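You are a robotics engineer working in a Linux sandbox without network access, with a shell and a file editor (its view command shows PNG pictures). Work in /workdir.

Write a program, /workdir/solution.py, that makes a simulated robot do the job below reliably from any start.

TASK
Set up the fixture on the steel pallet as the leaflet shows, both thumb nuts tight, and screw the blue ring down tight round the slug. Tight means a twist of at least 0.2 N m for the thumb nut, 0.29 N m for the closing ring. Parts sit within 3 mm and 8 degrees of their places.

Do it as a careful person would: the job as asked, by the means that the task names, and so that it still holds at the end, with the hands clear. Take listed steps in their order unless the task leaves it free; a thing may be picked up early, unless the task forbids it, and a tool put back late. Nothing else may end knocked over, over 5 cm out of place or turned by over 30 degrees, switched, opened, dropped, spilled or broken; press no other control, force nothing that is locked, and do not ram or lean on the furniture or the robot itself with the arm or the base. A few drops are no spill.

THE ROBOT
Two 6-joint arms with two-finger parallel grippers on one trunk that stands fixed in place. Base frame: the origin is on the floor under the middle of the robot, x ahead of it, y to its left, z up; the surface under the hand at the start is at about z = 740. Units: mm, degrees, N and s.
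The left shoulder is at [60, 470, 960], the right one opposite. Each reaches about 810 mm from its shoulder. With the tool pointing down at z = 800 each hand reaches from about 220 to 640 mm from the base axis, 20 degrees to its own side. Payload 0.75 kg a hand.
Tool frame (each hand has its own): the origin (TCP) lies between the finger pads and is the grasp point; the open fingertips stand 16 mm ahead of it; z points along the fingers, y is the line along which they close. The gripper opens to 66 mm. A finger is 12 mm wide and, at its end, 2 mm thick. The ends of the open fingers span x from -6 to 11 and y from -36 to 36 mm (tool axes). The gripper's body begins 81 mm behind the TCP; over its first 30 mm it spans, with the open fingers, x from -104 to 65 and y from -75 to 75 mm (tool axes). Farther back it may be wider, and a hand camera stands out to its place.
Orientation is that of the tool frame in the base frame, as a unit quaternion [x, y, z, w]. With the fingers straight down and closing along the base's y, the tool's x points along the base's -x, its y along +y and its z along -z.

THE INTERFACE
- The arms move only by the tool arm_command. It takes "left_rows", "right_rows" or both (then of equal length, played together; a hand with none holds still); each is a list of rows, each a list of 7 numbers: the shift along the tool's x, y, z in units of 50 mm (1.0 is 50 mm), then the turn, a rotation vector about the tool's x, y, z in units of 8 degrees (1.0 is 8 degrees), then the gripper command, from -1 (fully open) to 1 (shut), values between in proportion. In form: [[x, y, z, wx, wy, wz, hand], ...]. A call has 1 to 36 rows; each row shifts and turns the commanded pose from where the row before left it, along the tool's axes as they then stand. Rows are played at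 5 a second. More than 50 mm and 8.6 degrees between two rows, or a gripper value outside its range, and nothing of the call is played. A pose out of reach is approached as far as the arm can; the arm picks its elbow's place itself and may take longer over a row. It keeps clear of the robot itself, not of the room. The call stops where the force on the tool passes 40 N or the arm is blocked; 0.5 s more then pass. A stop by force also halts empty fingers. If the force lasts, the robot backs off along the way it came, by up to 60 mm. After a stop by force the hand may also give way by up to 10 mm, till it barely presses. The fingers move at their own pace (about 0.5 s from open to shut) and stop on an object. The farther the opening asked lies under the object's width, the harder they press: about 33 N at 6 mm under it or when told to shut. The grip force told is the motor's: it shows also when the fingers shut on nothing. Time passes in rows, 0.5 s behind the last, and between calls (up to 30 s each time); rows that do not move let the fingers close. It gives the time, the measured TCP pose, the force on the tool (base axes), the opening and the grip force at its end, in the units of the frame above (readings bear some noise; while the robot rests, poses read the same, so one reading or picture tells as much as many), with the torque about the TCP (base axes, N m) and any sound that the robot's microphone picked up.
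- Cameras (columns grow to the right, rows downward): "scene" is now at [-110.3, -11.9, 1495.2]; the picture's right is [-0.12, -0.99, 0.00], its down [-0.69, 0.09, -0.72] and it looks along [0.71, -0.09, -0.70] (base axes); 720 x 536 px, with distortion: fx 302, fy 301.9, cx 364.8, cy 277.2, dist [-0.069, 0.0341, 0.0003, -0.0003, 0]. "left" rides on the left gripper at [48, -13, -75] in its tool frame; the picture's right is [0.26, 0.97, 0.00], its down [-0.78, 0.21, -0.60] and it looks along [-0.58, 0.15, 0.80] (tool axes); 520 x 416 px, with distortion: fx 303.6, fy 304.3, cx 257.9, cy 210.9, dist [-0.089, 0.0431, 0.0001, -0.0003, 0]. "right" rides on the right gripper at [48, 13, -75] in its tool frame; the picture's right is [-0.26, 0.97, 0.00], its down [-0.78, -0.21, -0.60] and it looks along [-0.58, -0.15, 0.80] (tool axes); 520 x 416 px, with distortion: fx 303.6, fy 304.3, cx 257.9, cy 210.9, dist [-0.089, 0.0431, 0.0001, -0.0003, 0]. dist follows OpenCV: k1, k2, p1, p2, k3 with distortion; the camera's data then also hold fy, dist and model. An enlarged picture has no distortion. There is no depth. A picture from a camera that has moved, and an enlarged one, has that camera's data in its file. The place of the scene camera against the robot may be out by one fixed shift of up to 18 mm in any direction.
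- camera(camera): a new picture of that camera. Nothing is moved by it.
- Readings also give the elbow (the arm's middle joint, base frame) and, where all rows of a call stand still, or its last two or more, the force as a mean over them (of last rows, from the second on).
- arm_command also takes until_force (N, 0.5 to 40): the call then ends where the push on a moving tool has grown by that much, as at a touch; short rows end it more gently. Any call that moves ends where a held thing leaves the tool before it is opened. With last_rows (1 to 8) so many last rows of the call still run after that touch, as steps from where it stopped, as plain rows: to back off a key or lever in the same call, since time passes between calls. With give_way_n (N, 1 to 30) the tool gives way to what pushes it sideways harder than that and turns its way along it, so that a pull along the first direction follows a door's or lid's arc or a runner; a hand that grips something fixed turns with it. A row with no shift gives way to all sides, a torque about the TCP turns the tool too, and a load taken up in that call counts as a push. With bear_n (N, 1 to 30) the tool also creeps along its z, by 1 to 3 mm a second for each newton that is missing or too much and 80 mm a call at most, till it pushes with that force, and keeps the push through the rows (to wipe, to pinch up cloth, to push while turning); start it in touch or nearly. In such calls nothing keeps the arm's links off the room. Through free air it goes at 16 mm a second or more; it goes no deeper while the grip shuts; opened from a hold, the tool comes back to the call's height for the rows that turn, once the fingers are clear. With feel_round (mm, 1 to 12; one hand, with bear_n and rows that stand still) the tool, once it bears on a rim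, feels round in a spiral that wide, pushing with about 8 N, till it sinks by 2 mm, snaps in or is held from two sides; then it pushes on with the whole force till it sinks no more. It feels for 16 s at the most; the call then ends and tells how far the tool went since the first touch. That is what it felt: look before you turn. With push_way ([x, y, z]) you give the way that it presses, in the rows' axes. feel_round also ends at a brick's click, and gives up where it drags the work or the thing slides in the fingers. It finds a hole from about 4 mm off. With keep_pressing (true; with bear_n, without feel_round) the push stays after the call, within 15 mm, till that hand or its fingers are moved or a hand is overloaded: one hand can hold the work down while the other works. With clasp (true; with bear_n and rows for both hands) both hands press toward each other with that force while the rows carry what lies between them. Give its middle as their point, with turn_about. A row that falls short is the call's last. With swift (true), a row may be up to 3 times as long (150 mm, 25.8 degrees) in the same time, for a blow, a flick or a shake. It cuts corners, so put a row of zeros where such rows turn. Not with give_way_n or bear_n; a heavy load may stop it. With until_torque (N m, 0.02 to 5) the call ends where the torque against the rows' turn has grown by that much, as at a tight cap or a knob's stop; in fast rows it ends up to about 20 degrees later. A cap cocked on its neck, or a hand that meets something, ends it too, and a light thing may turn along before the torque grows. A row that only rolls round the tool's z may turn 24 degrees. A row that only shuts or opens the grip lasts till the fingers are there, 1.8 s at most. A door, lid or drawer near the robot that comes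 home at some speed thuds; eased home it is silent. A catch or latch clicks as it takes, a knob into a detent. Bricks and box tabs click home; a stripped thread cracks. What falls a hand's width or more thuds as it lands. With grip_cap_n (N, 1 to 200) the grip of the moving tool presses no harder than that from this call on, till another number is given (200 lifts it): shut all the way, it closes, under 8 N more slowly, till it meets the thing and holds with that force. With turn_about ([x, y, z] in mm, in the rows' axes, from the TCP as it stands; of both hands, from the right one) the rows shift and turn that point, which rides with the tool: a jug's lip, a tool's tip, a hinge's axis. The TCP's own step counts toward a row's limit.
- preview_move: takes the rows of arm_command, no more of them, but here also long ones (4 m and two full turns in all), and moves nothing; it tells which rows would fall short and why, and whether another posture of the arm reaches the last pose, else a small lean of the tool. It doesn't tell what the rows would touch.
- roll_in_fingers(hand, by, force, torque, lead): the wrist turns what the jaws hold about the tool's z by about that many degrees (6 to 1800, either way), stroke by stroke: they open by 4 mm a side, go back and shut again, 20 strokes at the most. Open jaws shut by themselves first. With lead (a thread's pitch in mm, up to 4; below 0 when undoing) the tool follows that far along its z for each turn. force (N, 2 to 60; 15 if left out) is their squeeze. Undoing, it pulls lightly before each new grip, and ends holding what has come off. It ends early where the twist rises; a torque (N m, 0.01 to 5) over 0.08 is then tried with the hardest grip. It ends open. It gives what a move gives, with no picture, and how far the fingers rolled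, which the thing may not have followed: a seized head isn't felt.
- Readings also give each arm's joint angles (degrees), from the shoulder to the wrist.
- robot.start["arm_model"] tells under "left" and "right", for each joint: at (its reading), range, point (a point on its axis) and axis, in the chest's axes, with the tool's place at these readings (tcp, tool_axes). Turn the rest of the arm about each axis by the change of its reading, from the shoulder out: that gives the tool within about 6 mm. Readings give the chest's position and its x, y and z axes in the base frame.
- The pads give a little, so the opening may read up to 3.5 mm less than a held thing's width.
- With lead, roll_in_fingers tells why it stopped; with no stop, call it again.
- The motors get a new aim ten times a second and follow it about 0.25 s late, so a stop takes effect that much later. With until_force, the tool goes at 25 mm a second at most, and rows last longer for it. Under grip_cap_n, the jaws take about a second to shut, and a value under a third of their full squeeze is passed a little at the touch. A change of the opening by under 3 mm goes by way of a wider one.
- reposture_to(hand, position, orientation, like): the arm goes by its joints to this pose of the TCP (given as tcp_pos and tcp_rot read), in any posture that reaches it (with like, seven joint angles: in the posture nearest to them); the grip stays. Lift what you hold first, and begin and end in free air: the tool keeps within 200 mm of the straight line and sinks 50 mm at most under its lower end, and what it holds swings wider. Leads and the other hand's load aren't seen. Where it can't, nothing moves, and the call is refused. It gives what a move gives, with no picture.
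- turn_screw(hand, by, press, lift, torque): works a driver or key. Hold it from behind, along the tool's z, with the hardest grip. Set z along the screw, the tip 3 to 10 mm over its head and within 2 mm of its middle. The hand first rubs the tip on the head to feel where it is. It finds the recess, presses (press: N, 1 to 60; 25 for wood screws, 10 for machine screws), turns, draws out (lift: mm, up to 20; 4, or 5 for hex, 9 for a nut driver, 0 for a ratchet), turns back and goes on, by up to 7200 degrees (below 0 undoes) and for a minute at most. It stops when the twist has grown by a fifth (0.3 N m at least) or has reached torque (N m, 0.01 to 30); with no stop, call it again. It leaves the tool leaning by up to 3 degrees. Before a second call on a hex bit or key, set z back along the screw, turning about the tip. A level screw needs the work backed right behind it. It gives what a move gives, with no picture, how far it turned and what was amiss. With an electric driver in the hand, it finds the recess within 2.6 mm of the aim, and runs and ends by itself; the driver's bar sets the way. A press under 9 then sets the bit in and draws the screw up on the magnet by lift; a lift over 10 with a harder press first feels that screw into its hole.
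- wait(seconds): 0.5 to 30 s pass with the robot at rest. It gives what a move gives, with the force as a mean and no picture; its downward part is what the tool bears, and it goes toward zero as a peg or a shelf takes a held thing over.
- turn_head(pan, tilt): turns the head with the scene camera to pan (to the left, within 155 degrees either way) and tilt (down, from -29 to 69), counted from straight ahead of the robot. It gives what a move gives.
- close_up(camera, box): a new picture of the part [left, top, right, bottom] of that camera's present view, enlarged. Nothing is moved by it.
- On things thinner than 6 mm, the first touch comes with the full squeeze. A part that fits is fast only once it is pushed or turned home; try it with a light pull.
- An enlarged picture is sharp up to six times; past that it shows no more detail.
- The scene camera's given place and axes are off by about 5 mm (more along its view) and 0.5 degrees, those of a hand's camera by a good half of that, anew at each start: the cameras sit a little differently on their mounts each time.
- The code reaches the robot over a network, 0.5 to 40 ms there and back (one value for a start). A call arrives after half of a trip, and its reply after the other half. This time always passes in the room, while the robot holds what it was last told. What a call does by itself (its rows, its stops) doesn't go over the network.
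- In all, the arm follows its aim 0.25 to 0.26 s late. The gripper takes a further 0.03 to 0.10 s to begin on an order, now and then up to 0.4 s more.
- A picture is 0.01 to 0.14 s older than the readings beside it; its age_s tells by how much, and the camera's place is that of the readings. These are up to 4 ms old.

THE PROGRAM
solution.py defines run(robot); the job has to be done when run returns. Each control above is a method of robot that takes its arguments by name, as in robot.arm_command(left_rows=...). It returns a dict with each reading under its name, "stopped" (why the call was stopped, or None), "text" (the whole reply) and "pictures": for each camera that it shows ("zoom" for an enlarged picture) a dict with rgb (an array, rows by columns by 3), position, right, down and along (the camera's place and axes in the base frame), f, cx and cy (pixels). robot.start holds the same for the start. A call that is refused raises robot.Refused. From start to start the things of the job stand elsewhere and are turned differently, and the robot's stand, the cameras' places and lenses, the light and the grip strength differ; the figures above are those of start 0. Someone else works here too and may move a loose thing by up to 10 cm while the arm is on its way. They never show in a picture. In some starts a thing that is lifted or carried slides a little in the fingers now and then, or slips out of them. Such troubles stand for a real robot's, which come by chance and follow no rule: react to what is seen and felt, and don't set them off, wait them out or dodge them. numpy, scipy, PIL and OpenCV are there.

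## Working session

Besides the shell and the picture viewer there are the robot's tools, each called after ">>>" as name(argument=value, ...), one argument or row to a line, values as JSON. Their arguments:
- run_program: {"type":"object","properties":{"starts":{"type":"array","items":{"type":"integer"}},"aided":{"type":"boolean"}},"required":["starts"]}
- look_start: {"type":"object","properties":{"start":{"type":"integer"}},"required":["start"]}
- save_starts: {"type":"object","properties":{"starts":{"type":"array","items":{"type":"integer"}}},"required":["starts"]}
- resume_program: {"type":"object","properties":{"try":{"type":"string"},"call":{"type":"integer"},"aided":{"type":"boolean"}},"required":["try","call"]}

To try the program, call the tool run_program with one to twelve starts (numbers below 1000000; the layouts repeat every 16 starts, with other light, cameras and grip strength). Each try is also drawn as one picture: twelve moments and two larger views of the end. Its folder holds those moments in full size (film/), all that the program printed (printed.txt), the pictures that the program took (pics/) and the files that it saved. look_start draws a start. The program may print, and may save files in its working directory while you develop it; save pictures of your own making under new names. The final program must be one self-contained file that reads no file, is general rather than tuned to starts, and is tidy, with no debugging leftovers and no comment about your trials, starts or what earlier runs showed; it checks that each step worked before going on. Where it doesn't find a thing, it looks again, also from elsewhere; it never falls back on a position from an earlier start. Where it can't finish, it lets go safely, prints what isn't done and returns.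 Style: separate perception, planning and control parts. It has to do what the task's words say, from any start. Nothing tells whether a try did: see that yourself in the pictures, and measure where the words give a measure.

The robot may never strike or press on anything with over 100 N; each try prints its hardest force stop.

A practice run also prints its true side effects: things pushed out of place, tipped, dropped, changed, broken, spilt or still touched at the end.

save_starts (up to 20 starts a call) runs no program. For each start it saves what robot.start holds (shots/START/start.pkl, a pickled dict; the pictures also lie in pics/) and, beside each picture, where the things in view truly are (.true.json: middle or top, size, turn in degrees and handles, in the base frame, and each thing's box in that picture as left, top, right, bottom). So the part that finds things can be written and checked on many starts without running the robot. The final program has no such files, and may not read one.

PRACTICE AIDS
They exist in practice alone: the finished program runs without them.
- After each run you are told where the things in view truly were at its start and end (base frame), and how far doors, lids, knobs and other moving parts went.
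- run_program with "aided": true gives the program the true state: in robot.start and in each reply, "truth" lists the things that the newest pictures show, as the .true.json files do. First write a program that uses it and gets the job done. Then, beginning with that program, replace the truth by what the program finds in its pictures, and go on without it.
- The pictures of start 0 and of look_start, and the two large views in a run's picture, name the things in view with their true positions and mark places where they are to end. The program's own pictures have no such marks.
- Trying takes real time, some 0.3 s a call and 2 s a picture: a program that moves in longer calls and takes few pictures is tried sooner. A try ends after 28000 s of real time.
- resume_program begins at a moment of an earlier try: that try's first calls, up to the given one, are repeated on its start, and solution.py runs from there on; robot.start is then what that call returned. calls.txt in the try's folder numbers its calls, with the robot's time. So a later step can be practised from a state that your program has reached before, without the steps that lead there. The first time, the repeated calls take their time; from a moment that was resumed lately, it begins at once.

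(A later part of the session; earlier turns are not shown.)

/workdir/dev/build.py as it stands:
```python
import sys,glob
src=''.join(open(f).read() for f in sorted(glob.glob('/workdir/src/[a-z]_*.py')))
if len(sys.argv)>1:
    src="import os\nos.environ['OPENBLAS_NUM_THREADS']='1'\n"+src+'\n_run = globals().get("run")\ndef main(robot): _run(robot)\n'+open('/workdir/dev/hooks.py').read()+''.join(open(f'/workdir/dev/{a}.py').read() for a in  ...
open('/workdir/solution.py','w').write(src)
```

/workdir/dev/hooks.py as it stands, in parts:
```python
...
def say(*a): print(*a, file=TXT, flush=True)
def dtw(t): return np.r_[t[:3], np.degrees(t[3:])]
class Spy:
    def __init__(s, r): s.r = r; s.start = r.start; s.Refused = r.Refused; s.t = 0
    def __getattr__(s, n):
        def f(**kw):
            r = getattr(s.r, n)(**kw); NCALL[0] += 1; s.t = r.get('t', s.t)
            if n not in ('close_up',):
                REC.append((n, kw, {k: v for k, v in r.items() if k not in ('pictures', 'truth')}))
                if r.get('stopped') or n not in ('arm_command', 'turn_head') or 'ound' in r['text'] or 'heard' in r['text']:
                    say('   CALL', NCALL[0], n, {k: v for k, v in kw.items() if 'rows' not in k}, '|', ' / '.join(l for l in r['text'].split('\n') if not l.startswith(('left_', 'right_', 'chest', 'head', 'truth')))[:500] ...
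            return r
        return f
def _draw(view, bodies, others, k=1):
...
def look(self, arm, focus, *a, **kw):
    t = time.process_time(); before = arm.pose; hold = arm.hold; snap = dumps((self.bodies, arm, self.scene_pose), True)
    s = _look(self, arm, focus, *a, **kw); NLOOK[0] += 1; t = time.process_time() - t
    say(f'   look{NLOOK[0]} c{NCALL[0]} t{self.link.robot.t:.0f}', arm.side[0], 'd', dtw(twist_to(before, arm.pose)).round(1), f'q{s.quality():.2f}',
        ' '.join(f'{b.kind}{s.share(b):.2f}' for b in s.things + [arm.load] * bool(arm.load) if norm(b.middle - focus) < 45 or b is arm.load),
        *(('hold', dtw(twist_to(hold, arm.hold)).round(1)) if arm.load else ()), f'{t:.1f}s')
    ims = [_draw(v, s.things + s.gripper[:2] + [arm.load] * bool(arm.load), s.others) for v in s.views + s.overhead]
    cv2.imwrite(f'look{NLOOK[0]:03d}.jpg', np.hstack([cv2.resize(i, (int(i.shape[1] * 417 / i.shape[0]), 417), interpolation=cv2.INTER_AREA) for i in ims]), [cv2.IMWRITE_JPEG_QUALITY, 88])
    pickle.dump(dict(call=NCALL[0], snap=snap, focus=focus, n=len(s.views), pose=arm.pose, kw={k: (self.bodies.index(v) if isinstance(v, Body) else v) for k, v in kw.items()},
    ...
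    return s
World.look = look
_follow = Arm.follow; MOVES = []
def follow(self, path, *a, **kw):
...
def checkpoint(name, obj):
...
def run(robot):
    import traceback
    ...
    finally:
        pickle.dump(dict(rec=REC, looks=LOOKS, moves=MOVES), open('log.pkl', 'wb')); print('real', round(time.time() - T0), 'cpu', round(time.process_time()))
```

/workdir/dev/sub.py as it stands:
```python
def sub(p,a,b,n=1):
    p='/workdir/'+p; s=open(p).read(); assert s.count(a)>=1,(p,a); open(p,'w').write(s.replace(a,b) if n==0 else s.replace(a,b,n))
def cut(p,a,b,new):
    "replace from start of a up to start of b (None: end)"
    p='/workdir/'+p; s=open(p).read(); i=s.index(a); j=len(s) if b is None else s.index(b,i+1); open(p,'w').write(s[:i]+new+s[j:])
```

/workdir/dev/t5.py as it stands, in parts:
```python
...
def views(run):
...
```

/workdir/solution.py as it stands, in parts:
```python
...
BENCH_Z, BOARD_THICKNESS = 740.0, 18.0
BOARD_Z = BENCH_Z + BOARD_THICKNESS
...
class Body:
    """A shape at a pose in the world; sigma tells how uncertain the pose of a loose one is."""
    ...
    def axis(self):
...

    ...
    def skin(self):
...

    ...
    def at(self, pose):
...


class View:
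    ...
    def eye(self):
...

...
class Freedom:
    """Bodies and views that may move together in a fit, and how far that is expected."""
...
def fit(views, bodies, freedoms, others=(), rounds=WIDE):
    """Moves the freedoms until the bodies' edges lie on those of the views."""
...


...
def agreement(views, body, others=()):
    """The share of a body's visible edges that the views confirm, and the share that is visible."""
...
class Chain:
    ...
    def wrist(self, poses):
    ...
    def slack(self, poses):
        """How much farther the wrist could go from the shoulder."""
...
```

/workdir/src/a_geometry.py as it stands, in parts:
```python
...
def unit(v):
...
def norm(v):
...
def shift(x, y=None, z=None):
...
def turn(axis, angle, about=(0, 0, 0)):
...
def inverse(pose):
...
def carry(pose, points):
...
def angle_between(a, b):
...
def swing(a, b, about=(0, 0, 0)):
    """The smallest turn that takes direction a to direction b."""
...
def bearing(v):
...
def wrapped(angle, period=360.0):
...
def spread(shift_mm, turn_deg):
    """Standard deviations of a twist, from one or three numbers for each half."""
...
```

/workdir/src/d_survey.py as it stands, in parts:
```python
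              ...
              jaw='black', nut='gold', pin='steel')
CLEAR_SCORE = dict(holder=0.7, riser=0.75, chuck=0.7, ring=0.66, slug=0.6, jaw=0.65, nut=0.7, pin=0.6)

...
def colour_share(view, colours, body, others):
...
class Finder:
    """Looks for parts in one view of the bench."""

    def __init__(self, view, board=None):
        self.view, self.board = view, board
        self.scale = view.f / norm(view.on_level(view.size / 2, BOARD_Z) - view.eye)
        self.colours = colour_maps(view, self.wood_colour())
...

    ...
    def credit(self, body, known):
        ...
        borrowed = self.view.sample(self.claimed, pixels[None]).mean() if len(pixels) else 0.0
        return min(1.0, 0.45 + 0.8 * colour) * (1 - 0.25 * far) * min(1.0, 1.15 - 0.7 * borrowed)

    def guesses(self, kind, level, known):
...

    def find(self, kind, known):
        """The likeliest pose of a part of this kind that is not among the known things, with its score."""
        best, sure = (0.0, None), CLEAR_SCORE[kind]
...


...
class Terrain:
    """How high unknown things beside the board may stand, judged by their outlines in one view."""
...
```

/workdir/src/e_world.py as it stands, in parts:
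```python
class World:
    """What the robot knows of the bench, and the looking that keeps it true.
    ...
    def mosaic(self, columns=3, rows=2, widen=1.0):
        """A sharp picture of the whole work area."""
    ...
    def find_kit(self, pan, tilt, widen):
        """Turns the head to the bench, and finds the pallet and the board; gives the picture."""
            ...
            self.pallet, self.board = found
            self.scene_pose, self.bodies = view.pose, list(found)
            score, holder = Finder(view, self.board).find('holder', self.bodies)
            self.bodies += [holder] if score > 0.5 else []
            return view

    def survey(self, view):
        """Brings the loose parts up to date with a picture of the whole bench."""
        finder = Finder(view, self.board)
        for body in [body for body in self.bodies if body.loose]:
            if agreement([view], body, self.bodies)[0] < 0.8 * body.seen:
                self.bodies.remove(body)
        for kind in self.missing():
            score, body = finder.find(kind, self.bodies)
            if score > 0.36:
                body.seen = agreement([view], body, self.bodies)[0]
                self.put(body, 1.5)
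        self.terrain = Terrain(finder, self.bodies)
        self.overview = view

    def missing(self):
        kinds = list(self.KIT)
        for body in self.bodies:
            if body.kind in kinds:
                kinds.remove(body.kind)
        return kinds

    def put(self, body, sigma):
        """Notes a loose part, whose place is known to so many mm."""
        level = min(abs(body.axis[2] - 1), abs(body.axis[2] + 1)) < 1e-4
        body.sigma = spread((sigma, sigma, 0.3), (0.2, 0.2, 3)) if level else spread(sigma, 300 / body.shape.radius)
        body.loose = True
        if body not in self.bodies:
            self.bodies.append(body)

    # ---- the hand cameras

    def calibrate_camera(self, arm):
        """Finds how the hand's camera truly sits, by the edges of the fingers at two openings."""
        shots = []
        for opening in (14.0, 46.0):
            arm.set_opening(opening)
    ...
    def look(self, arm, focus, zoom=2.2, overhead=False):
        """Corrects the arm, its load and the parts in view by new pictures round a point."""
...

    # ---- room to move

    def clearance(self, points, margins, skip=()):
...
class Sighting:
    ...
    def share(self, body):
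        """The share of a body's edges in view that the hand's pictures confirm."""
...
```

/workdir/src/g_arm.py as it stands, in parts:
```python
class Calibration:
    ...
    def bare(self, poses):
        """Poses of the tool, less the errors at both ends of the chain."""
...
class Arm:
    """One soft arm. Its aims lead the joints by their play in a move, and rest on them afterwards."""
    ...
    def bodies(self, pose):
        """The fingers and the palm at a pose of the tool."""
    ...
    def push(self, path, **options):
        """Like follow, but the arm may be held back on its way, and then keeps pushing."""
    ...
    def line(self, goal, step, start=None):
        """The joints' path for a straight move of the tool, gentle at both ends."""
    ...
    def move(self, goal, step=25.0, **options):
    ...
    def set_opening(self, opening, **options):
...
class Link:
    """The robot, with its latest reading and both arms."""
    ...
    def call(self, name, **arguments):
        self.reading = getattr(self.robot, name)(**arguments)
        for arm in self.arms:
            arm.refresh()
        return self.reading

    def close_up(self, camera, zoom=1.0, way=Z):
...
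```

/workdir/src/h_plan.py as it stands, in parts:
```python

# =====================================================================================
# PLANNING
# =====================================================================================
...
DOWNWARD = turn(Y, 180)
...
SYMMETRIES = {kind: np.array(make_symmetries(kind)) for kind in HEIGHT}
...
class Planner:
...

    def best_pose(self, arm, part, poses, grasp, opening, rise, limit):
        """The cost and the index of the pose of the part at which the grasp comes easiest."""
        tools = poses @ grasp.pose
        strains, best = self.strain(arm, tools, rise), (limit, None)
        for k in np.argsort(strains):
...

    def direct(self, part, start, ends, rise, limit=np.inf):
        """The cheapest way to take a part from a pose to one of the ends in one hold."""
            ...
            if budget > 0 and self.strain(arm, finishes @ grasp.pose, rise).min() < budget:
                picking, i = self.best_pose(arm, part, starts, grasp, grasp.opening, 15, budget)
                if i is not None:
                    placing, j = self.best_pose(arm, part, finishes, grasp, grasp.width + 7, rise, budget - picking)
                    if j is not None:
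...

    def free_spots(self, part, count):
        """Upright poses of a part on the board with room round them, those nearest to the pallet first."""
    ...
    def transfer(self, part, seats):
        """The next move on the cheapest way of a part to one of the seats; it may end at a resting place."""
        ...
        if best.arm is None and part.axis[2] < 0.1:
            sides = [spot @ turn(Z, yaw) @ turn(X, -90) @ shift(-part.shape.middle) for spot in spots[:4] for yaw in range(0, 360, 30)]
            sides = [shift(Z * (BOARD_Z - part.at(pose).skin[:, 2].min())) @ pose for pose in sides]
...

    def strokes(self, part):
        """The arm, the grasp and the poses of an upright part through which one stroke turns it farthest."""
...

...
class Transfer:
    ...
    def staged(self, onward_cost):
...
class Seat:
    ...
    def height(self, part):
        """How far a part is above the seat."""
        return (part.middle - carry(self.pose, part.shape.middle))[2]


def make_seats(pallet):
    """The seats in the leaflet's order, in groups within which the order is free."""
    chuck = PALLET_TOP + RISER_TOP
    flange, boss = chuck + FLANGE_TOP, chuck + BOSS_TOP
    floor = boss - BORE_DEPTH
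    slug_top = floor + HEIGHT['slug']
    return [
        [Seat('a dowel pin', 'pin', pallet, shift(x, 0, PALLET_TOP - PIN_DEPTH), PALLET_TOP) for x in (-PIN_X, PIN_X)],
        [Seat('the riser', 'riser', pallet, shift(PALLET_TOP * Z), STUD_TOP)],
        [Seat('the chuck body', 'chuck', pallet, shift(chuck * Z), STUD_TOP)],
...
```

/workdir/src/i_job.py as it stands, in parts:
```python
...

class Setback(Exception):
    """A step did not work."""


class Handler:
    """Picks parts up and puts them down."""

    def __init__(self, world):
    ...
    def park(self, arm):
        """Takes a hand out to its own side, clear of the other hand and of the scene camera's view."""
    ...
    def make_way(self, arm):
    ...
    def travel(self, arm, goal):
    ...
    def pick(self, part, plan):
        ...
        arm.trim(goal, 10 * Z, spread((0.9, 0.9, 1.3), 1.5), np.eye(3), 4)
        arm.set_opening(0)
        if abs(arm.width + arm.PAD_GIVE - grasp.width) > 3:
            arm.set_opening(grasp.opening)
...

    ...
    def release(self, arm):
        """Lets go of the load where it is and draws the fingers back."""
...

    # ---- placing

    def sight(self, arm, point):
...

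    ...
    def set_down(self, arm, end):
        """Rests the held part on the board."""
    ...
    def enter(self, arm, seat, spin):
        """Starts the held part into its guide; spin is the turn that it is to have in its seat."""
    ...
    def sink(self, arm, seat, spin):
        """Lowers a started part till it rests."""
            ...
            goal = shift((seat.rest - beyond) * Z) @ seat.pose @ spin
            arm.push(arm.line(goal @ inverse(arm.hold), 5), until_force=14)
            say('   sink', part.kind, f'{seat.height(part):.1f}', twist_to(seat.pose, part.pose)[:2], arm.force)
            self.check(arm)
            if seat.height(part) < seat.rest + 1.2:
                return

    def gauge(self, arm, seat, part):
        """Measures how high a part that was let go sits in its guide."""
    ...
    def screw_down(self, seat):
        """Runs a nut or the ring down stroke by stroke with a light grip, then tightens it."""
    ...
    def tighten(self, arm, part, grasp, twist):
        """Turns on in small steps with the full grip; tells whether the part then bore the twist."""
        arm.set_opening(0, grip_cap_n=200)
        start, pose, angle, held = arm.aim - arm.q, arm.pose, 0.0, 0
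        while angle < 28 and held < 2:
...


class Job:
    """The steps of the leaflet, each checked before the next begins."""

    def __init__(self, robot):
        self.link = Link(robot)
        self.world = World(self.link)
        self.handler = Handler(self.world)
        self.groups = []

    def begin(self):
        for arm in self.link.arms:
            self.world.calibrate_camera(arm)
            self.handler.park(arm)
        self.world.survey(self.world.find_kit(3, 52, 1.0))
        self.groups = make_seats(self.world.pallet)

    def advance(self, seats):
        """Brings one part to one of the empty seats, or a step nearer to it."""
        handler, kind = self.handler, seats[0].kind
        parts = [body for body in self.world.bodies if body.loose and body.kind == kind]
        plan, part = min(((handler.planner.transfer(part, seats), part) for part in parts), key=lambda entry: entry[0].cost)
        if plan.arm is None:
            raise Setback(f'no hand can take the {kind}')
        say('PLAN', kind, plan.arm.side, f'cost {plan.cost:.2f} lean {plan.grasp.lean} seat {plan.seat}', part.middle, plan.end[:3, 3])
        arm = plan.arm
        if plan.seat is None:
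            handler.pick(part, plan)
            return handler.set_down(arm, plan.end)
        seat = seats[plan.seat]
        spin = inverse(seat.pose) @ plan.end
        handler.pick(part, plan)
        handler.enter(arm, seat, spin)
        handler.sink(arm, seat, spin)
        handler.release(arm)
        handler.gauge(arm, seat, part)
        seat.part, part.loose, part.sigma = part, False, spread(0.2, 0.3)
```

```bash
cd /workdir/dev; cat > /tmp/ed1.py <<'EOF'
import sys; sys.path.insert(0,'/workdir/dev')
from sub import *
# ---- survey
sub('src/d_survey.py', "CLEAR_SCORE = dict(holder=0.7,", "CLEAR_SCORE = dict(pallet=0.45, holder=0.7,")
sub('src/d_survey.py', '''    def __init__(self, view, board=None):
        self.view, self.board = view, board
''', '''    def __init__(self, view, board=None, refuted=()):
        self.view, self.board, self.refuted = view, board, refuted
''')
sub('src/d_survey.py', '''        return min(1.0, 0.45 + 0.8 * colour) * (1 - 0.25 * far) * min(1.0, 1.15 - 0.7 * borrowed)
''', '''        doubts = sum(other.kind == body.kind and norm(other.middle - body.middle) < 8
                     and abs(other.axis @ body.axis) > 0.97 for other in self.refuted)
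        return min(1.0, 0.45 + 0.8 * colour) * (1 - 0.25 * far) * min(1.0, 1.15 - 0.7 * borrowed) * 0.8 ** doubts
''')
sub('src/d_survey.py', '''    def find(self, kind, known):
''', '''    def find_in(self, seat, known):
        """The likeliest pose of a part in the guide of a seat, with its score."""
        view, best = self.view, (0.0, None)
        for height in np.arange(0, seat.entry + 3, 4.0):
            body = Body(seat.kind, shift(height * Z) @ seat.pose)
            fit([view], [body], [Freedom([body], body.middle, spread((0.4, 0.4, 2.5), 1.0))], known)
            colour = colour_share(view, self.colours, body, known)
            best = max(best, (agreement([view], body, known)[0] * min(1.0, 0.3 + colour), body), key=lambda entry: entry[0])
        return best

    def find(self, kind, known):
''')
cut('src/e_world.py', "            self.scene_pose, self.bodies = view.pose, list(found)", "    def missing(self):", '''            self.scene_pose, self.bodies = view.pose, list(found)
            self.pallet.seen = agreement([view], self.pallet, self.bodies)[0]
            return view

    def survey(self, view, seats=()):
        """Brings the world up to date with a picture of the whole bench; parts may be in these seats."""
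        finder = Finder(view, self.board, self.refuted)
        self.follow_pallet(finder)
        for body in [body for body in self.bodies if body.loose or body.kind == 'holder']:
            if agreement([view], body, self.bodies)[0] < 0.8 * body.seen:
                self.bodies.remove(body)
        if not any(body.kind == 'holder' for body in self.bodies):
            self.admit(view, *finder.find('holder', self.bodies), 0.5)
        for seat in seats:
            if seat.kind in self.missing() and not any(seat.guides(body) for body in self.bodies):
                self.admit(view, *finder.find_in(seat, self.bodies), 0.5)
        for kind in self.missing():
            self.admit(view, *finder.find(kind, self.bodies), 0.36)
        self.terrain = Terrain(finder, self.bodies)

    def follow_pallet(self, finder):
        """Finds the pallet anew, should it have been moved."""
        view, pallet = finder.view, self.pallet
        freedom = Freedom(self.fixture, pallet.middle, spread((3, 3, 0.001), (0.001, 0.001, 2)))
        if agreement([view], pallet, self.bodies)[0] < 0.6 * pallet.seen:
            score, found = finder.find('pallet', [self.board])
            if score > CLEAR_SCORE['pallet'] and found.axis[2] > 0.999:
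                yaw = wrapped(bearing(found.pose[:3, 0]) - bearing(pallet.pose[:3, 0]), 180)
                freedom.move(np.r_[(found.middle - pallet.middle)[:2], 0, 0, 0, np.radians(yaw)])
                freedom.twist = np.zeros(6)
        fit([view], self.fixture, [freedom], self.bodies)

    def admit(self, view, score, body, least):
        """Notes a thing that was found, if its score is high enough."""
        if score > least:
            body.seen = agreement([view], body, self.bodies)[0]
            self.bodies.append(body)
            if body.kind in self.KIT:
                self.put(body, 1.5)

''')
sub('src/e_world.py', '''        body.loose = True
        if body not in self.bodies:
            self.bodies.append(body)
''', '''        body.loose = True
''')
sub('src/e_world.py', '''    # ---- room to move
''', '''    def scan(self, arm):
        """Looks for the missing parts in the wide picture of a hand's camera."""
        sighting = self.look(arm, self.pallet.middle, zoom=None)
        finder = Finder(sighting.views[0], self.board, self.refuted)
        for kind in self.missing():
            self.admit(finder.view, *finder.find(kind, self.bodies + sighting.gripper), 0.45)

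    # ---- room to move
''')
# ---- link
sub('src/g_arm.py', '''        self.reading = getattr(self.robot, name)(**arguments)
''', '''        try:
            self.reading = getattr(self.robot, name)(**arguments)
        except self.robot.Refused as refusal:
            raise Setback(f'the robot refused a call: {refusal}') from refusal
''')
# ---- planner
sub('src/h_plan.py', '''    def best_pose(self, arm, part, poses, grasp, opening, rise, limit):
        """The cost and the index of the pose of the part at which the grasp comes easiest."""
        tools = poses @ grasp.pose
''', '''    def best_pose(self, arm, part, tools, opening, rise, limit):
        """The cost and the index of the easiest of some poses of the tool at a part."""
''')
sub('src/h_plan.py', "self.best_pose(arm, part, starts, grasp, grasp.opening, 15, budget)", "self.best_pose(arm, part, starts @ grasp.pose, grasp.opening, 15, budget)")
sub('src/h_plan.py', "self.best_pose(arm, part, finishes, grasp, grasp.width + 7, rise, budget - picking)", "self.best_pose(arm, part, finishes @ grasp.pose, grasp.width + 7, rise, budget - picking)")
cut('src/h_plan.py', "            sides = [spot @ turn(Z, yaw) @ turn(X, -90)", "    def strokes(self, part):", '''            sides = [self.resting(part, spot @ turn(Z, yaw) @ turn(X, -90)) for spot in spots[:4] for yaw in range(0, 360, 30)]
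            best = self.direct(part, part.pose, sides, 20).staged(2 * self.RESTAGING)
        return best

    @staticmethod
    def resting(part, pose):
        """A pose at which a part so turned rests on the board, with its middle over that origin."""
        pose = pose @ shift(-part.shape.middle)
        return shift(Z * (BOARD_Z - part.at(pose).skin[:, 2].min())) @ pose

    def refuge(self, arm):
        """A pose on the board at which the arm can leave its load: upright, or else as it is."""
        part = arm.load
        spots = self.free_spots(part, 8)
        yaws = range(0, 360, 180 if part.kind in ('riser', 'chuck') else 30)
        for stance in (np.eye(4), swing(carry(inverse(part.pose), part.pose[:3, 3] + Z), Z)):
            poses = np.array([self.resting(part, spot @ turn(Z, yaw) @ stance) for spot in spots for yaw in yaws])
            k = self.best_pose(arm, part, poses @ inverse(arm.hold), arm.grip_width + 9, 20, np.inf)[1] if spots else None
            if k is not None:
                return poses[k]

''')
sub('src/h_plan.py', '''        return (part.middle - carry(self.pose, part.shape.middle))[2]
''', '''        return (part.middle - carry(self.pose, part.shape.middle))[2]

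    def guides(self, part):
        """Whether a part is in this seat's guide, at whatever height."""
        aside = (part.middle - carry(self.pose, part.shape.middle))[:2]
        return part.kind == self.kind and norm(aside) < 4 and self.height(part) < self.entry + 3

    def holds(self, part):
        """Whether a part has gone in as far as it slides."""
        upright = np.max((part.pose @ SYMMETRIES[self.kind])[:, 2, 2]) > np.cos(np.radians(6))
        return self.guides(part) and upright and self.height(part) < self.rest + (3.5 if self.twist else 2.2)
''')
# ---- job
sub('src/i_job.py', '''class Setback(Exception):
    """A step did not work."""


''', '')
sub('src/a_geometry.py', '''# =====================================================================================
# GEOMETRY''', '''
class Setback(Exception):
    """A step did not work."""


# =====================================================================================
# GEOMETRY''')
sub('src/i_job.py', '''            arm.push(arm.line(goal @ inverse(arm.hold), 5), until_force=14)
''', '''            stopped = arm.push(arm.line(goal @ inverse(arm.hold), 5), until_force=14)
''')
sub('src/i_job.py', "            if seat.height(part) < seat.rest + 1.2:", "            if seat.height(part) < seat.rest + (12 if stopped else 1.2):")
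sub('src/i_job.py', '''    # ---- placing
''', '''    def withdraw(self, arm):
        """Frees a hand from whatever it was doing, and leaves its load on the board."""
        if not arm.load:
            arm.set_opening(max(arm.opening, arm.width + 9), grip_cap_n=200)
        self.lift(arm, 45)
        if arm.load:
            end = self.planner.refuge(arm)
            if end is None:
                raise Setback(f'there is no place for the {arm.load.kind}')
            self.set_down(arm, end)

    def lift(self, arm, height):
        """Raises a hand that is low, drawing it toward the shoulder as far as its reach demands."""
        pose = arm.pose
        if pose[2, 3] < BOARD_Z + 170:
            goal = shift(height * (Z if arm.load else unit(Z - pose[:3, 2]))) @ pose
            shortfall = max(0.0, 3 - arm.chain.slack(arm.calibration.bare(goal)))
            arm.move(shift(-shortfall * unit(arm.chain.wrist(goal))) @ goal, 10)

    def lower_and_open(self, arm):
        """Lets go of the load on whatever lies under it."""
        drop = arm.load.skin[:, 2].min() - BENCH_Z
        arm.push(arm.line(shift(-drop * Z) @ arm.pose, 5), until_force=12)
        self.release(arm)

    # ---- placing
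''')
cut('src/i_job.py', "class Job:", None, '''class Job:
    """The steps of the leaflet, each checked before the next begins."""

    HEAD_POSES = ((3, 52, 1.0), (3, 48, 1.4), (20, 50, 1.4), (-15, 50, 1.4))
    LOOKOUTS = ((400, 230, -90), (330, 120, 0), (380, 150, 80))
    STEPS_PER_GROUP = 22

    def __init__(self, robot):
        self.link = Link(robot)
        self.world = World(self.link)
        self.handler = Handler(self.world)
        self.groups = []

    def work(self):
        self.begin()
        for seats in self.groups:
            self.complete(seats)

    def begin(self):
        for arm in self.link.arms:
            self.world.calibrate_camera(arm)
            self.handler.park(arm)
        for head_pose in self.HEAD_POSES:
            view = self.world.find_kit(*head_pose)
            if view:
                self.groups = make_seats(self.world.pallet)
                return self.world.survey(view)
        raise Setback('the pallet is nowhere to be seen')

    def complete(self, seats):
        """Fills a group of seats, taking stock after each setback."""
        trouble = None
        for _ in range(self.STEPS_PER_GROUP):
            try:
                if trouble:
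                    self.recover(seats)
                trouble = None
                self.step(seats)
            except Setback as setback:
                print(f'Trying again, because {setback}.')
                say('SETBACK', setback)
                trouble = setback
            if all(seat.part and seat.tight for seat in seats) and not trouble:
                return
        raise Setback(trouble or f'{seats[0].name} does not get to its place')

    def step(self, seats):
        for seat in seats:
            if seat.part and not seat.tight:
                self.handler.screw_down(seat)
                seat.tight = True
                return
        empty = [seat for seat in seats if not seat.part]
        if empty:
            self.advance(empty)
            self.note_seated(seats)

    def loose(self, kind):
        return [body for body in self.world.bodies if body.loose and body.kind == kind]

    def note_seated(self, seats):
        for seat in seats:
            if seat.part not in self.world.bodies:
                seat.part = next((part for part in self.loose(seat.kind) if seat.holds(part)), None)
                if seat.part:
                    seat.part.loose, seat.part.sigma = False, spread(0.2, 0.3)

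    def advance(self, seats):
        """Brings one part to one of the empty seats, or a step nearer to it."""
        handler, kind = self.handler, seats[0].kind
        if not self.loose(kind):
            self.search(kind)
        stuck = [part for part in self.loose(kind) if any(seat.guides(part) for seat in seats)]
        plans = [(handler.planner.transfer(part, seats), part) for part in stuck or self.loose(kind)]
        plan, part = min(plans, key=lambda entry: entry[0].cost)
        if plan.arm is None:
            self.world.bodies.remove(part)
            raise Setback(f'no hand can take the {kind}')
        say('PLAN', kind, plan.arm.side, f'cost {plan.cost:.2f} lean {plan.grasp.lean} depth {plan.grasp.depth} seat {plan.seat}', part.middle, plan.start[:3, 2], plan.end[:3, 3])
        arm = plan.arm
        if plan.seat is None:
            handler.pick(part, plan)
            return handler.set_down(arm, plan.end)
        seat = seats[plan.seat]
        spin = inverse(seat.pose) @ plan.end
        handler.pick(part, plan)
        handler.enter(arm, seat, spin)
        handler.sink(arm, seat, spin)
        handler.release(arm)
        handler.gauge(arm, seat, part)

    def clear_hands(self):
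        for arm in self.link.arms:
            self.handler.withdraw(arm)
        for arm in self.link.arms:
            self.handler.park(arm)

    def recover(self, seats):
        """Frees the hands and looks at the whole bench again."""
        self.clear_hands()
        self.world.survey(self.world.mosaic(), seats)
        self.note_seated(seats)

    def search(self, kind):
        """Looks for a part that the survey missed: farther round, then from the hands."""
        self.clear_hands()
        self.world.survey(self.world.mosaic(4, 3, 1.4))
        for arm, (x, y, yaw) in itertools.product(self.link.arms, self.LOOKOUTS):
            if not self.loose(kind):
                side = np.sign(arm.chain.shoulder[1])
                self.handler.make_way(arm)
                arm.opening = arm.FULL_OPENING
                self.handler.travel(arm, shift(x, side * y, BOARD_Z + 165) @ turn(Z, side * yaw) @ DOWNWARD)
                self.world.scan(arm)
        if not self.loose(kind):
            self.world.refuted.clear()
            raise Setback(f'the {kind} is nowhere to be seen')

    def stand_down(self):
        """Lets go of everything and takes the hands away from the work."""
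        for arm in self.link.arms:
            for action in (self.handler.withdraw, lambda arm: arm.load and self.handler.lower_and_open(arm), self.handler.park):
                try:
                    action(arm)
                except Setback as setback:
                    print(f'While clearing the {arm.side} hand, {setback}.')

    def undone(self):
        seats = [seat for group in self.groups for seat in group]
        return [seat.name + ' is not tight' if seat.part else seat.name + ' is not in place'
                for seat in seats if not (seat.part and seat.tight)] if seats else ['nothing is in place']


def run(robot):
    job = Job(robot)
    try:
        job.work()
    except Setback as setback:
        print(f'Giving up, because {setback}.')
    job.stand_down()
    undone = job.undone()
    print('Not done: ' + '; '.join(undone) + '.' if undone else 'The fixture is set up, and both nuts and the ring are tight.')
''')
# ---- hooks
sub('dev/hooks.py', "NCALL[0] += 1; s.t = r.get('t', s.t)", "NCALL[0] += 1; s.t = r.get('t', s.t)\n            for t in r.get('truth') or []:\n                if t['name'] in TN: TRUTH.append((NCALL[0], t))")
sub('dev/hooks.py', "class Spy:", '''TN = {'steel pallet':'pallet','dowel pin':'pin','riser plate':'riser','chuck body':'chuck','soft jaw':'jaw','slim aluminium slug':'slug','thumb nut':'nut','closing ring':'ring'}
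TRUTH = []; OFF = [None]
def terr(b, since, w):
    ts = [t for n, t in TRUTH if n >= since and TN[t['name']] == b.kind]
    if OFF[0] is None:
        ps = [t for n, t in TRUTH if TN[t['name']] == 'pallet']
        if ps: OFF[0] = np.array(ps[-1]['centre']) - w.pallet.middle
    if not ts or OFF[0] is None: return ''
    t = min(ts, key=lambda t: norm(t['centre'] - b.middle - OFF[0])); e = b.middle + OFF[0] - t['centre']; a = angle_between(b.axis, Z)
    da = min(abs(a - t['tilt']), abs(180 - a - t['tilt']))
    return f"!{e.round(0).astype(int)}t{a:.0f}/{t['tilt']}" if norm(e) > 2.5 or da > 3 else ''
class Spy:''')
sub('dev/hooks.py', "    t = time.process_time(); before = arm.pose;", "    since = NCALL[0] + 1; t = time.process_time(); before = arm.pose;")
sub('dev/hooks.py', "f'{b.kind}{s.share(b):.2f}' for b in", "f'{b.kind}{s.share(b):.2f}{terr(b, since, self)}' for b in")
sub('dev/hooks.py', "_follow = Arm.follow;", '''_survey = World.survey; NSURV = [0]
def survey(self, view, seats=()):
    t = time.process_time(); since = NCALL[0] - 12; _survey(self, view, seats); NSURV[0] += 1
    say(f'SURVEY{NSURV[0]} c{NCALL[0]} {time.process_time() - t:.0f}s', ' '.join(f'{b.kind}{b.seen:.2f}{terr(b, since, self)}' for b in self.bodies if b.loose or b.kind in ('holder', 'pallet')), 'missing', self.missing())
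    cv2.imwrite(f'survey{NSURV[0]}.jpg', _draw(view, self.bodies, self.bodies)); cv2.imwrite(f'survey{NSURV[0]}_raw.jpg', view.rgb[..., ::-1], [cv2.IMWRITE_JPEG_QUALITY, 97])
    pickle.dump((view.f, view.centre, view.pose, [(b.kind, b.pose, b.loose) for b in self.bodies], [t for n, t in TRUTH if n >= since]), open(f'survey{NSURV[0]}.pkl', 'wb'))
World.survey = survey
_complete = Job.complete
def complete(self, seats):
    checkpoint(seats[0].kind, self); _complete(self, seats)
Job.complete = complete
_follow = Arm.follow;''')
sub('dev/hooks.py', "pickle.dump(dict(rec=REC, looks=LOOKS, moves=MOVES)", "pickle.dump(dict(rec=REC, truth=TRUTH, moves=MOVES)")
EOF
python3 /tmp/ed1.py; cd /workdir; python3 dev/build.py -; python3 -c "import ast;ast.parse(open('solution.py').read())"; ls -la runs/016_start3/ck_ring_449.pkl; df -h /workdir | tail -1
```

```text
-rw-r--r-- 1 agent agent 26554395 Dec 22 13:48 runs/016_start3/ck_ring_449.pkl
/dev/vda        252G  2.2G   80G   3% /
```

```bash
cd /workdir/dev; cat > /tmp/ed2.py <<'EOF'
import sys; sys.path.insert(0,'/workdir/dev')
from sub import *
sub('src/i_job.py', '''        if not arm.load:
            arm.set_opening(max(arm.opening, arm.width + 9), grip_cap_n=200)
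''', '''        if not arm.load and arm.opening == 0:
            arm.set_opening(arm.width + 9)
''')
sub('src/i_job.py', '''        arm.set_opening(0)
        if abs(''', '''        arm.set_opening(0, grip_cap_n=200)
        if abs(''')
EOF
python3 /tmp/ed2.py; cd /workdir; python3 dev/build.py -
```

```text
(no output)
```

>>> run_program(
  starts=[3,0,1,14],
  aided=true,
)

```text
start 3: the program ran to its end; ended at 1278 s after 1047 calls; force stops 0; side effects: none; picture: runs/017_start3/film.png
truly, at the start (base frame, mm): dowel pin middle [308.0, 190.0, 778.0], turned 180.0 degrees; dowel pin middle [443.0, -64.0, 778.0], turned 172.0 degrees; riser plate middle [409.0, 323.0, 765.0], turned -99.0 degrees; chuck body middle [555.0, 125.0, 776.0], turned -80.0 degrees; soft jaw middle [400.0, -85.0, 777.0], turned -90.0 degrees; soft jaw middle [400.0, -160.0, 777.0], turned -90.0 degrees; slim aluminium slug middle [295.0, 109.0, 787.0], turned -136.0 degrees; thumb nut middle [536.0, -202.0, 766.0], turned 107.0 degrees; thumb nut middle [452.0, -105.0, 766.0], turned 51.0 degrees; closing ring middle [294.0, 3.0, 773.0], turned -180.0 degrees; steel pallet middle [400.0, 50.0, 792.0], turned -90.0 degrees; fixture kit board middle [410.0, 50.0, 759.0], turned -90.0 degrees; knurled collet nut middle [490.0, 430.0, 752.0], turned 90.0 degrees; white banded end mill middle [509.0, 499.0, 781.0], turned -90.0 degrees; knurled collet nut middle [556.0, 430.0, 752.0], turned 90.0 degrees
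truly, at the end (base frame, mm): dowel pin middle [416.0, 14.0, 784.0], turned 140.0 degrees; dowel pin middle [408.0, 89.0, 784.0], turned -163.0 degrees; riser plate middle [412.0, 51.0, 787.0], turned 96.0 degrees; chuck body middle [412.0, 51.0, 812.0], turned -84.0 degrees; slim aluminium slug middle [413.0, 51.0, 835.0], turned -130.0 degrees; thumb nut middle [405.0, 113.0, 814.0], turned 117.0 degrees; thumb nut middle [418.0, -10.0, 814.0], turned 10.0 degrees; closing ring middle [412.0, 51.0, 833.0], turned 172.0 degrees; white banded end mill middle [509.0, 499.0, 781.0], turned -90.0 degrees; knurled collet nut middle [490.0, 430.0, 752.0], turned 90.0 degrees; yellow collet middle [509.0, 551.0, 760.0], turned -90.0 degrees; yellow banded spot drill middle [557.0, 499.0, 781.0], turned -90.0 degrees; knurled collet nut middle [556.0, 430.0, 752.0], turned 90.0 degrees; blue collet middle [557.0, 551.0, 760.0], turned -90.0 degrees; red banded ball mill middle [605.0, 499.0, 781.0], turned -90.0 degrees; red collet middle [605.0, 551.0, 760.0], turned -90.0 degrees
Trying again, because a thumb nut does not get tight.
Trying again, because the fingers did not close on a thumb nut as they should.
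The fixture is set up, and both nuts and the ring are tight.
real 1398 cpu 109

start 0: the program ran to its end; ended at 2054 s after 1885 calls; force stops 0; side effects: none; picture: runs/017_start0/film.png
truly, at the start (base frame, mm): dowel pin middle [330.0, -83.0, 778.0], turned 179.0 degrees; dowel pin middle [284.0, 174.0, 778.0], turned 12.0 degrees; riser plate middle [395.0, 135.0, 765.0], turned -90.0 degrees; chuck body middle [541.0, 228.0, 775.0], turned -93.0 degrees; soft jaw middle [400.0, -185.0, 777.0], turned -90.0 degrees; soft jaw middle [400.0, -260.0, 777.0], turned -90.0 degrees; slim aluminium slug middle [534.0, -77.0, 787.0], turned 17.0 degrees; thumb nut middle [533.0, -345.0, 748.0], turned 95.0 degrees; thumb nut middle [487.0, -65.0, 766.0], turned 14.0 degrees; closing ring middle [445.0, -339.0, 765.0], turned 173.0 degrees; steel pallet middle [400.0, -50.0, 792.0], turned -90.0 degrees; fixture kit board middle [410.0, -50.0, 759.0], turned -90.0 degrees; knurled collet nut middle [490.0, 330.0, 752.0], turned 90.0 degrees; knurled collet nut middle [556.0, 330.0, 752.0], turned 90.0 degrees; white banded end mill middle [509.0, 399.0, 781.0], turned -90.0 degrees
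truly, at the end (base frame, mm): dowel pin middle [397.0, -91.0, 784.0], turned -150.0 degrees; dowel pin middle [401.0, -15.0, 784.0], turned -82.0 degrees; riser plate middle [398.0, -53.0, 787.0], turned 87.0 degrees; chuck body middle [399.0, -54.0, 812.0], turned 87.0 degrees; soft jaw middle [389.0, -53.0, 825.0], turned 89.0 degrees; soft jaw middle [409.0, -54.0, 825.0], turned -94.0 degrees; slim aluminium slug middle [399.0, -53.0, 835.0], turned 29.0 degrees; thumb nut middle [396.0, -115.0, 814.0], turned 26.0 degrees; thumb nut middle [402.0, 9.0, 814.0], turned -10.0 degrees; closing ring middle [399.0, -54.0, 833.0], turned -62.0 degrees; white banded end mill middle [509.0, 399.0, 781.0], turned -90.0 degrees; yellow collet middle [509.0, 451.0, 760.0], turned -90.0 degrees; yellow banded spot drill middle [557.0, 399.0, 781.0], turned -90.0 degrees; knurled collet nut middle [490.0, 330.0, 752.0], turned 90.0 degrees; blue collet middle [557.0, 451.0, 760.0], turned -90.0 degrees; red banded ball mill middle [605.0, 399.0, 781.0], turned -90.0 degrees
Trying again, because a thumb nut does not get tight.
Trying again, because a thumb nut does not get tight.
Trying again, because a thumb nut does not get tight.
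The fixture is set up, and both nuts and the ring are tight.
real 2268 cpu 127

start 1: the program ran to its end; ended at 1397 s after 1156 calls; force stops 0; side effects: none; picture: runs/017_start1/film.png
truly, at the start (base frame, mm): dowel pin middle [369.0, -3.0, 778.0], turned -20.0 degrees; dowel pin middle [320.0, -109.0, 778.0], turned -105.0 degrees; riser plate middle [459.0, 202.0, 765.0], turned -99.0 degrees; chuck body middle [554.0, 88.0, 776.0], turned 96.0 degrees; soft jaw middle [450.0, -135.0, 777.0], turned -90.0 degrees; soft jaw middle [450.0, -210.0, 777.0], turned -90.0 degrees; slim aluminium slug middle [276.0, 36.0, 753.0], turned -91.0 degrees; thumb nut middle [327.0, -219.0, 766.0], turned -82.0 degrees; thumb nut middle [489.0, -199.0, 766.0], turned -169.0 degrees; closing ring middle [584.0, -204.0, 773.0], turned 154.0 degrees; steel pallet middle [450.0, 0.0, 792.0], turned -90.0 degrees; fixture kit board middle [460.0, 0.0, 759.0], turned -90.0 degrees; knurled collet nut middle [540.0, 380.0, 752.0], turned 90.0 degrees; knurled collet nut middle [606.0, 380.0, 752.0], turned 90.0 degrees; fixture leaflet middle [765.0, 66.0, 873.0], turned -87.0 degrees; white banded end mill middle [559.0, 449.0, 781.0], turned -90.0 degrees
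truly, at the end (base frame, mm): dowel pin middle [450.0, -37.0, 784.0], turned 11.0 degrees; riser plate middle [450.0, 1.0, 787.0], turned -91.0 degrees; chuck body middle [451.0, 0.0, 812.0], turned 89.0 degrees; soft jaw middle [462.0, 0.0, 825.0], turned -90.0 degrees; soft jaw middle [441.0, 1.0, 825.0], turned 89.0 degrees; slim aluminium slug middle [276.0, 36.0, 753.0], turned -91.0 degrees; thumb nut middle [451.0, 63.0, 814.0], turned 66.0 degrees; thumb nut middle [450.0, -61.0, 814.0], turned -178.0 degrees; closing ring middle [584.0, -203.0, 773.0], turned 154.0 degrees; white banded end mill middle [559.0, 449.0, 781.0], turned -90.0 degrees; yellow collet middle [559.0, 501.0, 760.0], turned -90.0 degrees; knurled collet nut middle [540.0, 380.0, 752.0], turned 90.0 degrees; yellow banded spot drill middle [607.0, 449.0, 781.0], turned -90.0 degrees; blue collet middle [607.0, 501.0, 760.0], turned -90.0 degrees; knurled collet nut middle [606.0, 380.0, 752.0], turned 90.0 degrees; red banded ball mill middle [655.0, 449.0, 781.0], turned -90.0 degrees
Trying again, because the fingers did not close on the slug as they should.
Trying again, because the fingers did not close on the slug as they should.
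Trying again, because the fingers did not close on the slug as they should.
Trying again, because the fingers did not close on the slug as they should.
Trying again, because the fingers did not close on the slug as they should.
Trying again, because the fingers did not close on the slug as they should.
Trying again, because the fingers did not close on the slug as they should.
Trying again, because the fingers did not close on the slug as they should.
Trying again, because the fingers did not close on the slug as they should.
Trying again, because the fingers did not close on the slug as they should.
Trying again, because the fingers did not close on the slug as they should.
Trying again, because the fingers did not close on the slug as they should.
Trying again, because the fingers did not close on the slug as they should.
Trying again, because the fingers did not close on the slug as they should.
Trying again, because the fingers did not close on the slug as they should.
Trying again, because the fingers did not close on the slug as they should.
Trying again, because the fingers did not close on the slug as they should.
Trying again, because the fingers did not close on the slug as they should.
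Trying again, because the fingers did not close on the slug as they should.
Trying again, because the fingers did not close on the slug as they should.
Trying again, because the fingers did not close on the slug as they should.
Trying again, because the fingers did not close on the slug as they should.
Giving up, because the fingers did not close on the slug as they should.
Not done: the slug is not in place; the ring is not in place.
real 1437 cpu 240

start 14: the program ran to its end; ended at 2022 s after 1786 calls; force stops 0; side effects: none; picture: runs/017_start14/film.png
truly, at the start (base frame, mm): dowel pin middle [470.0, 215.0, 778.0], turned -169.0 degrees; dowel pin middle [511.0, 215.0, 778.0], turned -15.0 degrees; riser plate middle [495.0, 315.0, 765.0], turned -27.0 degrees; chuck body middle [541.0, 16.0, 776.0], turned -97.0 degrees; soft jaw middle [400.0, -85.0, 777.0], turned -90.0 degrees; soft jaw middle [400.0, -160.0, 777.0], turned -90.0 degrees; slim aluminium slug middle [550.0, 171.0, 787.0], turned 94.0 degrees; thumb nut middle [417.0, -262.0, 748.0], turned -85.0 degrees; thumb nut middle [352.0, -160.0, 766.0], turned 86.0 degrees; closing ring middle [528.0, -173.0, 773.0], turned 92.0 degrees; steel pallet middle [400.0, 50.0, 792.0], turned -90.0 degrees; knurled collet nut middle [490.0, 430.0, 752.0], turned 90.0 degrees; fixture kit board middle [410.0, 50.0, 759.0], turned -90.0 degrees; knurled collet nut middle [556.0, 430.0, 752.0], turned 90.0 degrees; white banded end mill middle [509.0, 499.0, 781.0], turned -90.0 degrees; yellow banded spot drill middle [557.0, 499.0, 781.0], turned -90.0 degrees
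truly, at the end (base frame, mm): dowel pin middle [307.0, -23.0, 784.0], turned 155.0 degrees; dowel pin middle [273.0, 45.0, 784.0], turned -52.0 degrees; riser plate middle [290.0, 11.0, 787.0], turned -63.0 degrees; chuck body middle [290.0, 11.0, 812.0], turned -63.0 degrees; soft jaw middle [398.0, -85.0, 777.0], turned -90.0 degrees; soft jaw middle [398.0, -160.0, 777.0], turned -90.0 degrees; slim aluminium slug middle [549.0, 171.0, 787.0], turned 94.0 degrees; thumb nut middle [400.0, 18.0, 771.0], turned 30.0 degrees; thumb nut middle [317.0, -44.0, 814.0], turned 66.0 degrees; closing ring middle [526.0, -173.0, 773.0], turned 92.0 degrees; white banded end mill middle [509.0, 499.0, 781.0], turned -90.0 degrees; knurled collet nut middle [490.0, 430.0, 752.0], turned 90.0 degrees; yellow collet middle [509.0, 551.0, 760.0], turned -90.0 degrees; yellow banded spot drill middle [557.0, 499.0, 781.0], turned -90.0 degrees; knurled collet nut middle [556.0, 430.0, 752.0], turned 90.0 degrees; blue collet middle [557.0, 551.0, 760.0], turned -90.0 degrees
Trying again, because a thumb nut does not get tight.
Trying again, because the fingers did not close on a thumb nut as they should.
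Trying again, because the fingers did not close on a thumb nut as they should.
Trying again, because the fingers did not close on a thumb nut as they should.
Trying again, because the fingers did not close on a thumb nut as they should.
Trying again, because the fingers did not close on a thumb nut as they should.
Trying again, because the fingers did not close on a thumb nut as they should.
Trying again, because the fingers did not close on a thumb nut as they should.
Trying again, because the nut is not where it was.
Trying again, because no hand can take the nut.
Giving up, because a thumb nut does not get to its place.
Not done: a thumb nut is not in place; a soft jaw is not in place; a soft jaw is not in place; the slug is not in place; the ring is not in place.
real 2125 cpu 182
```

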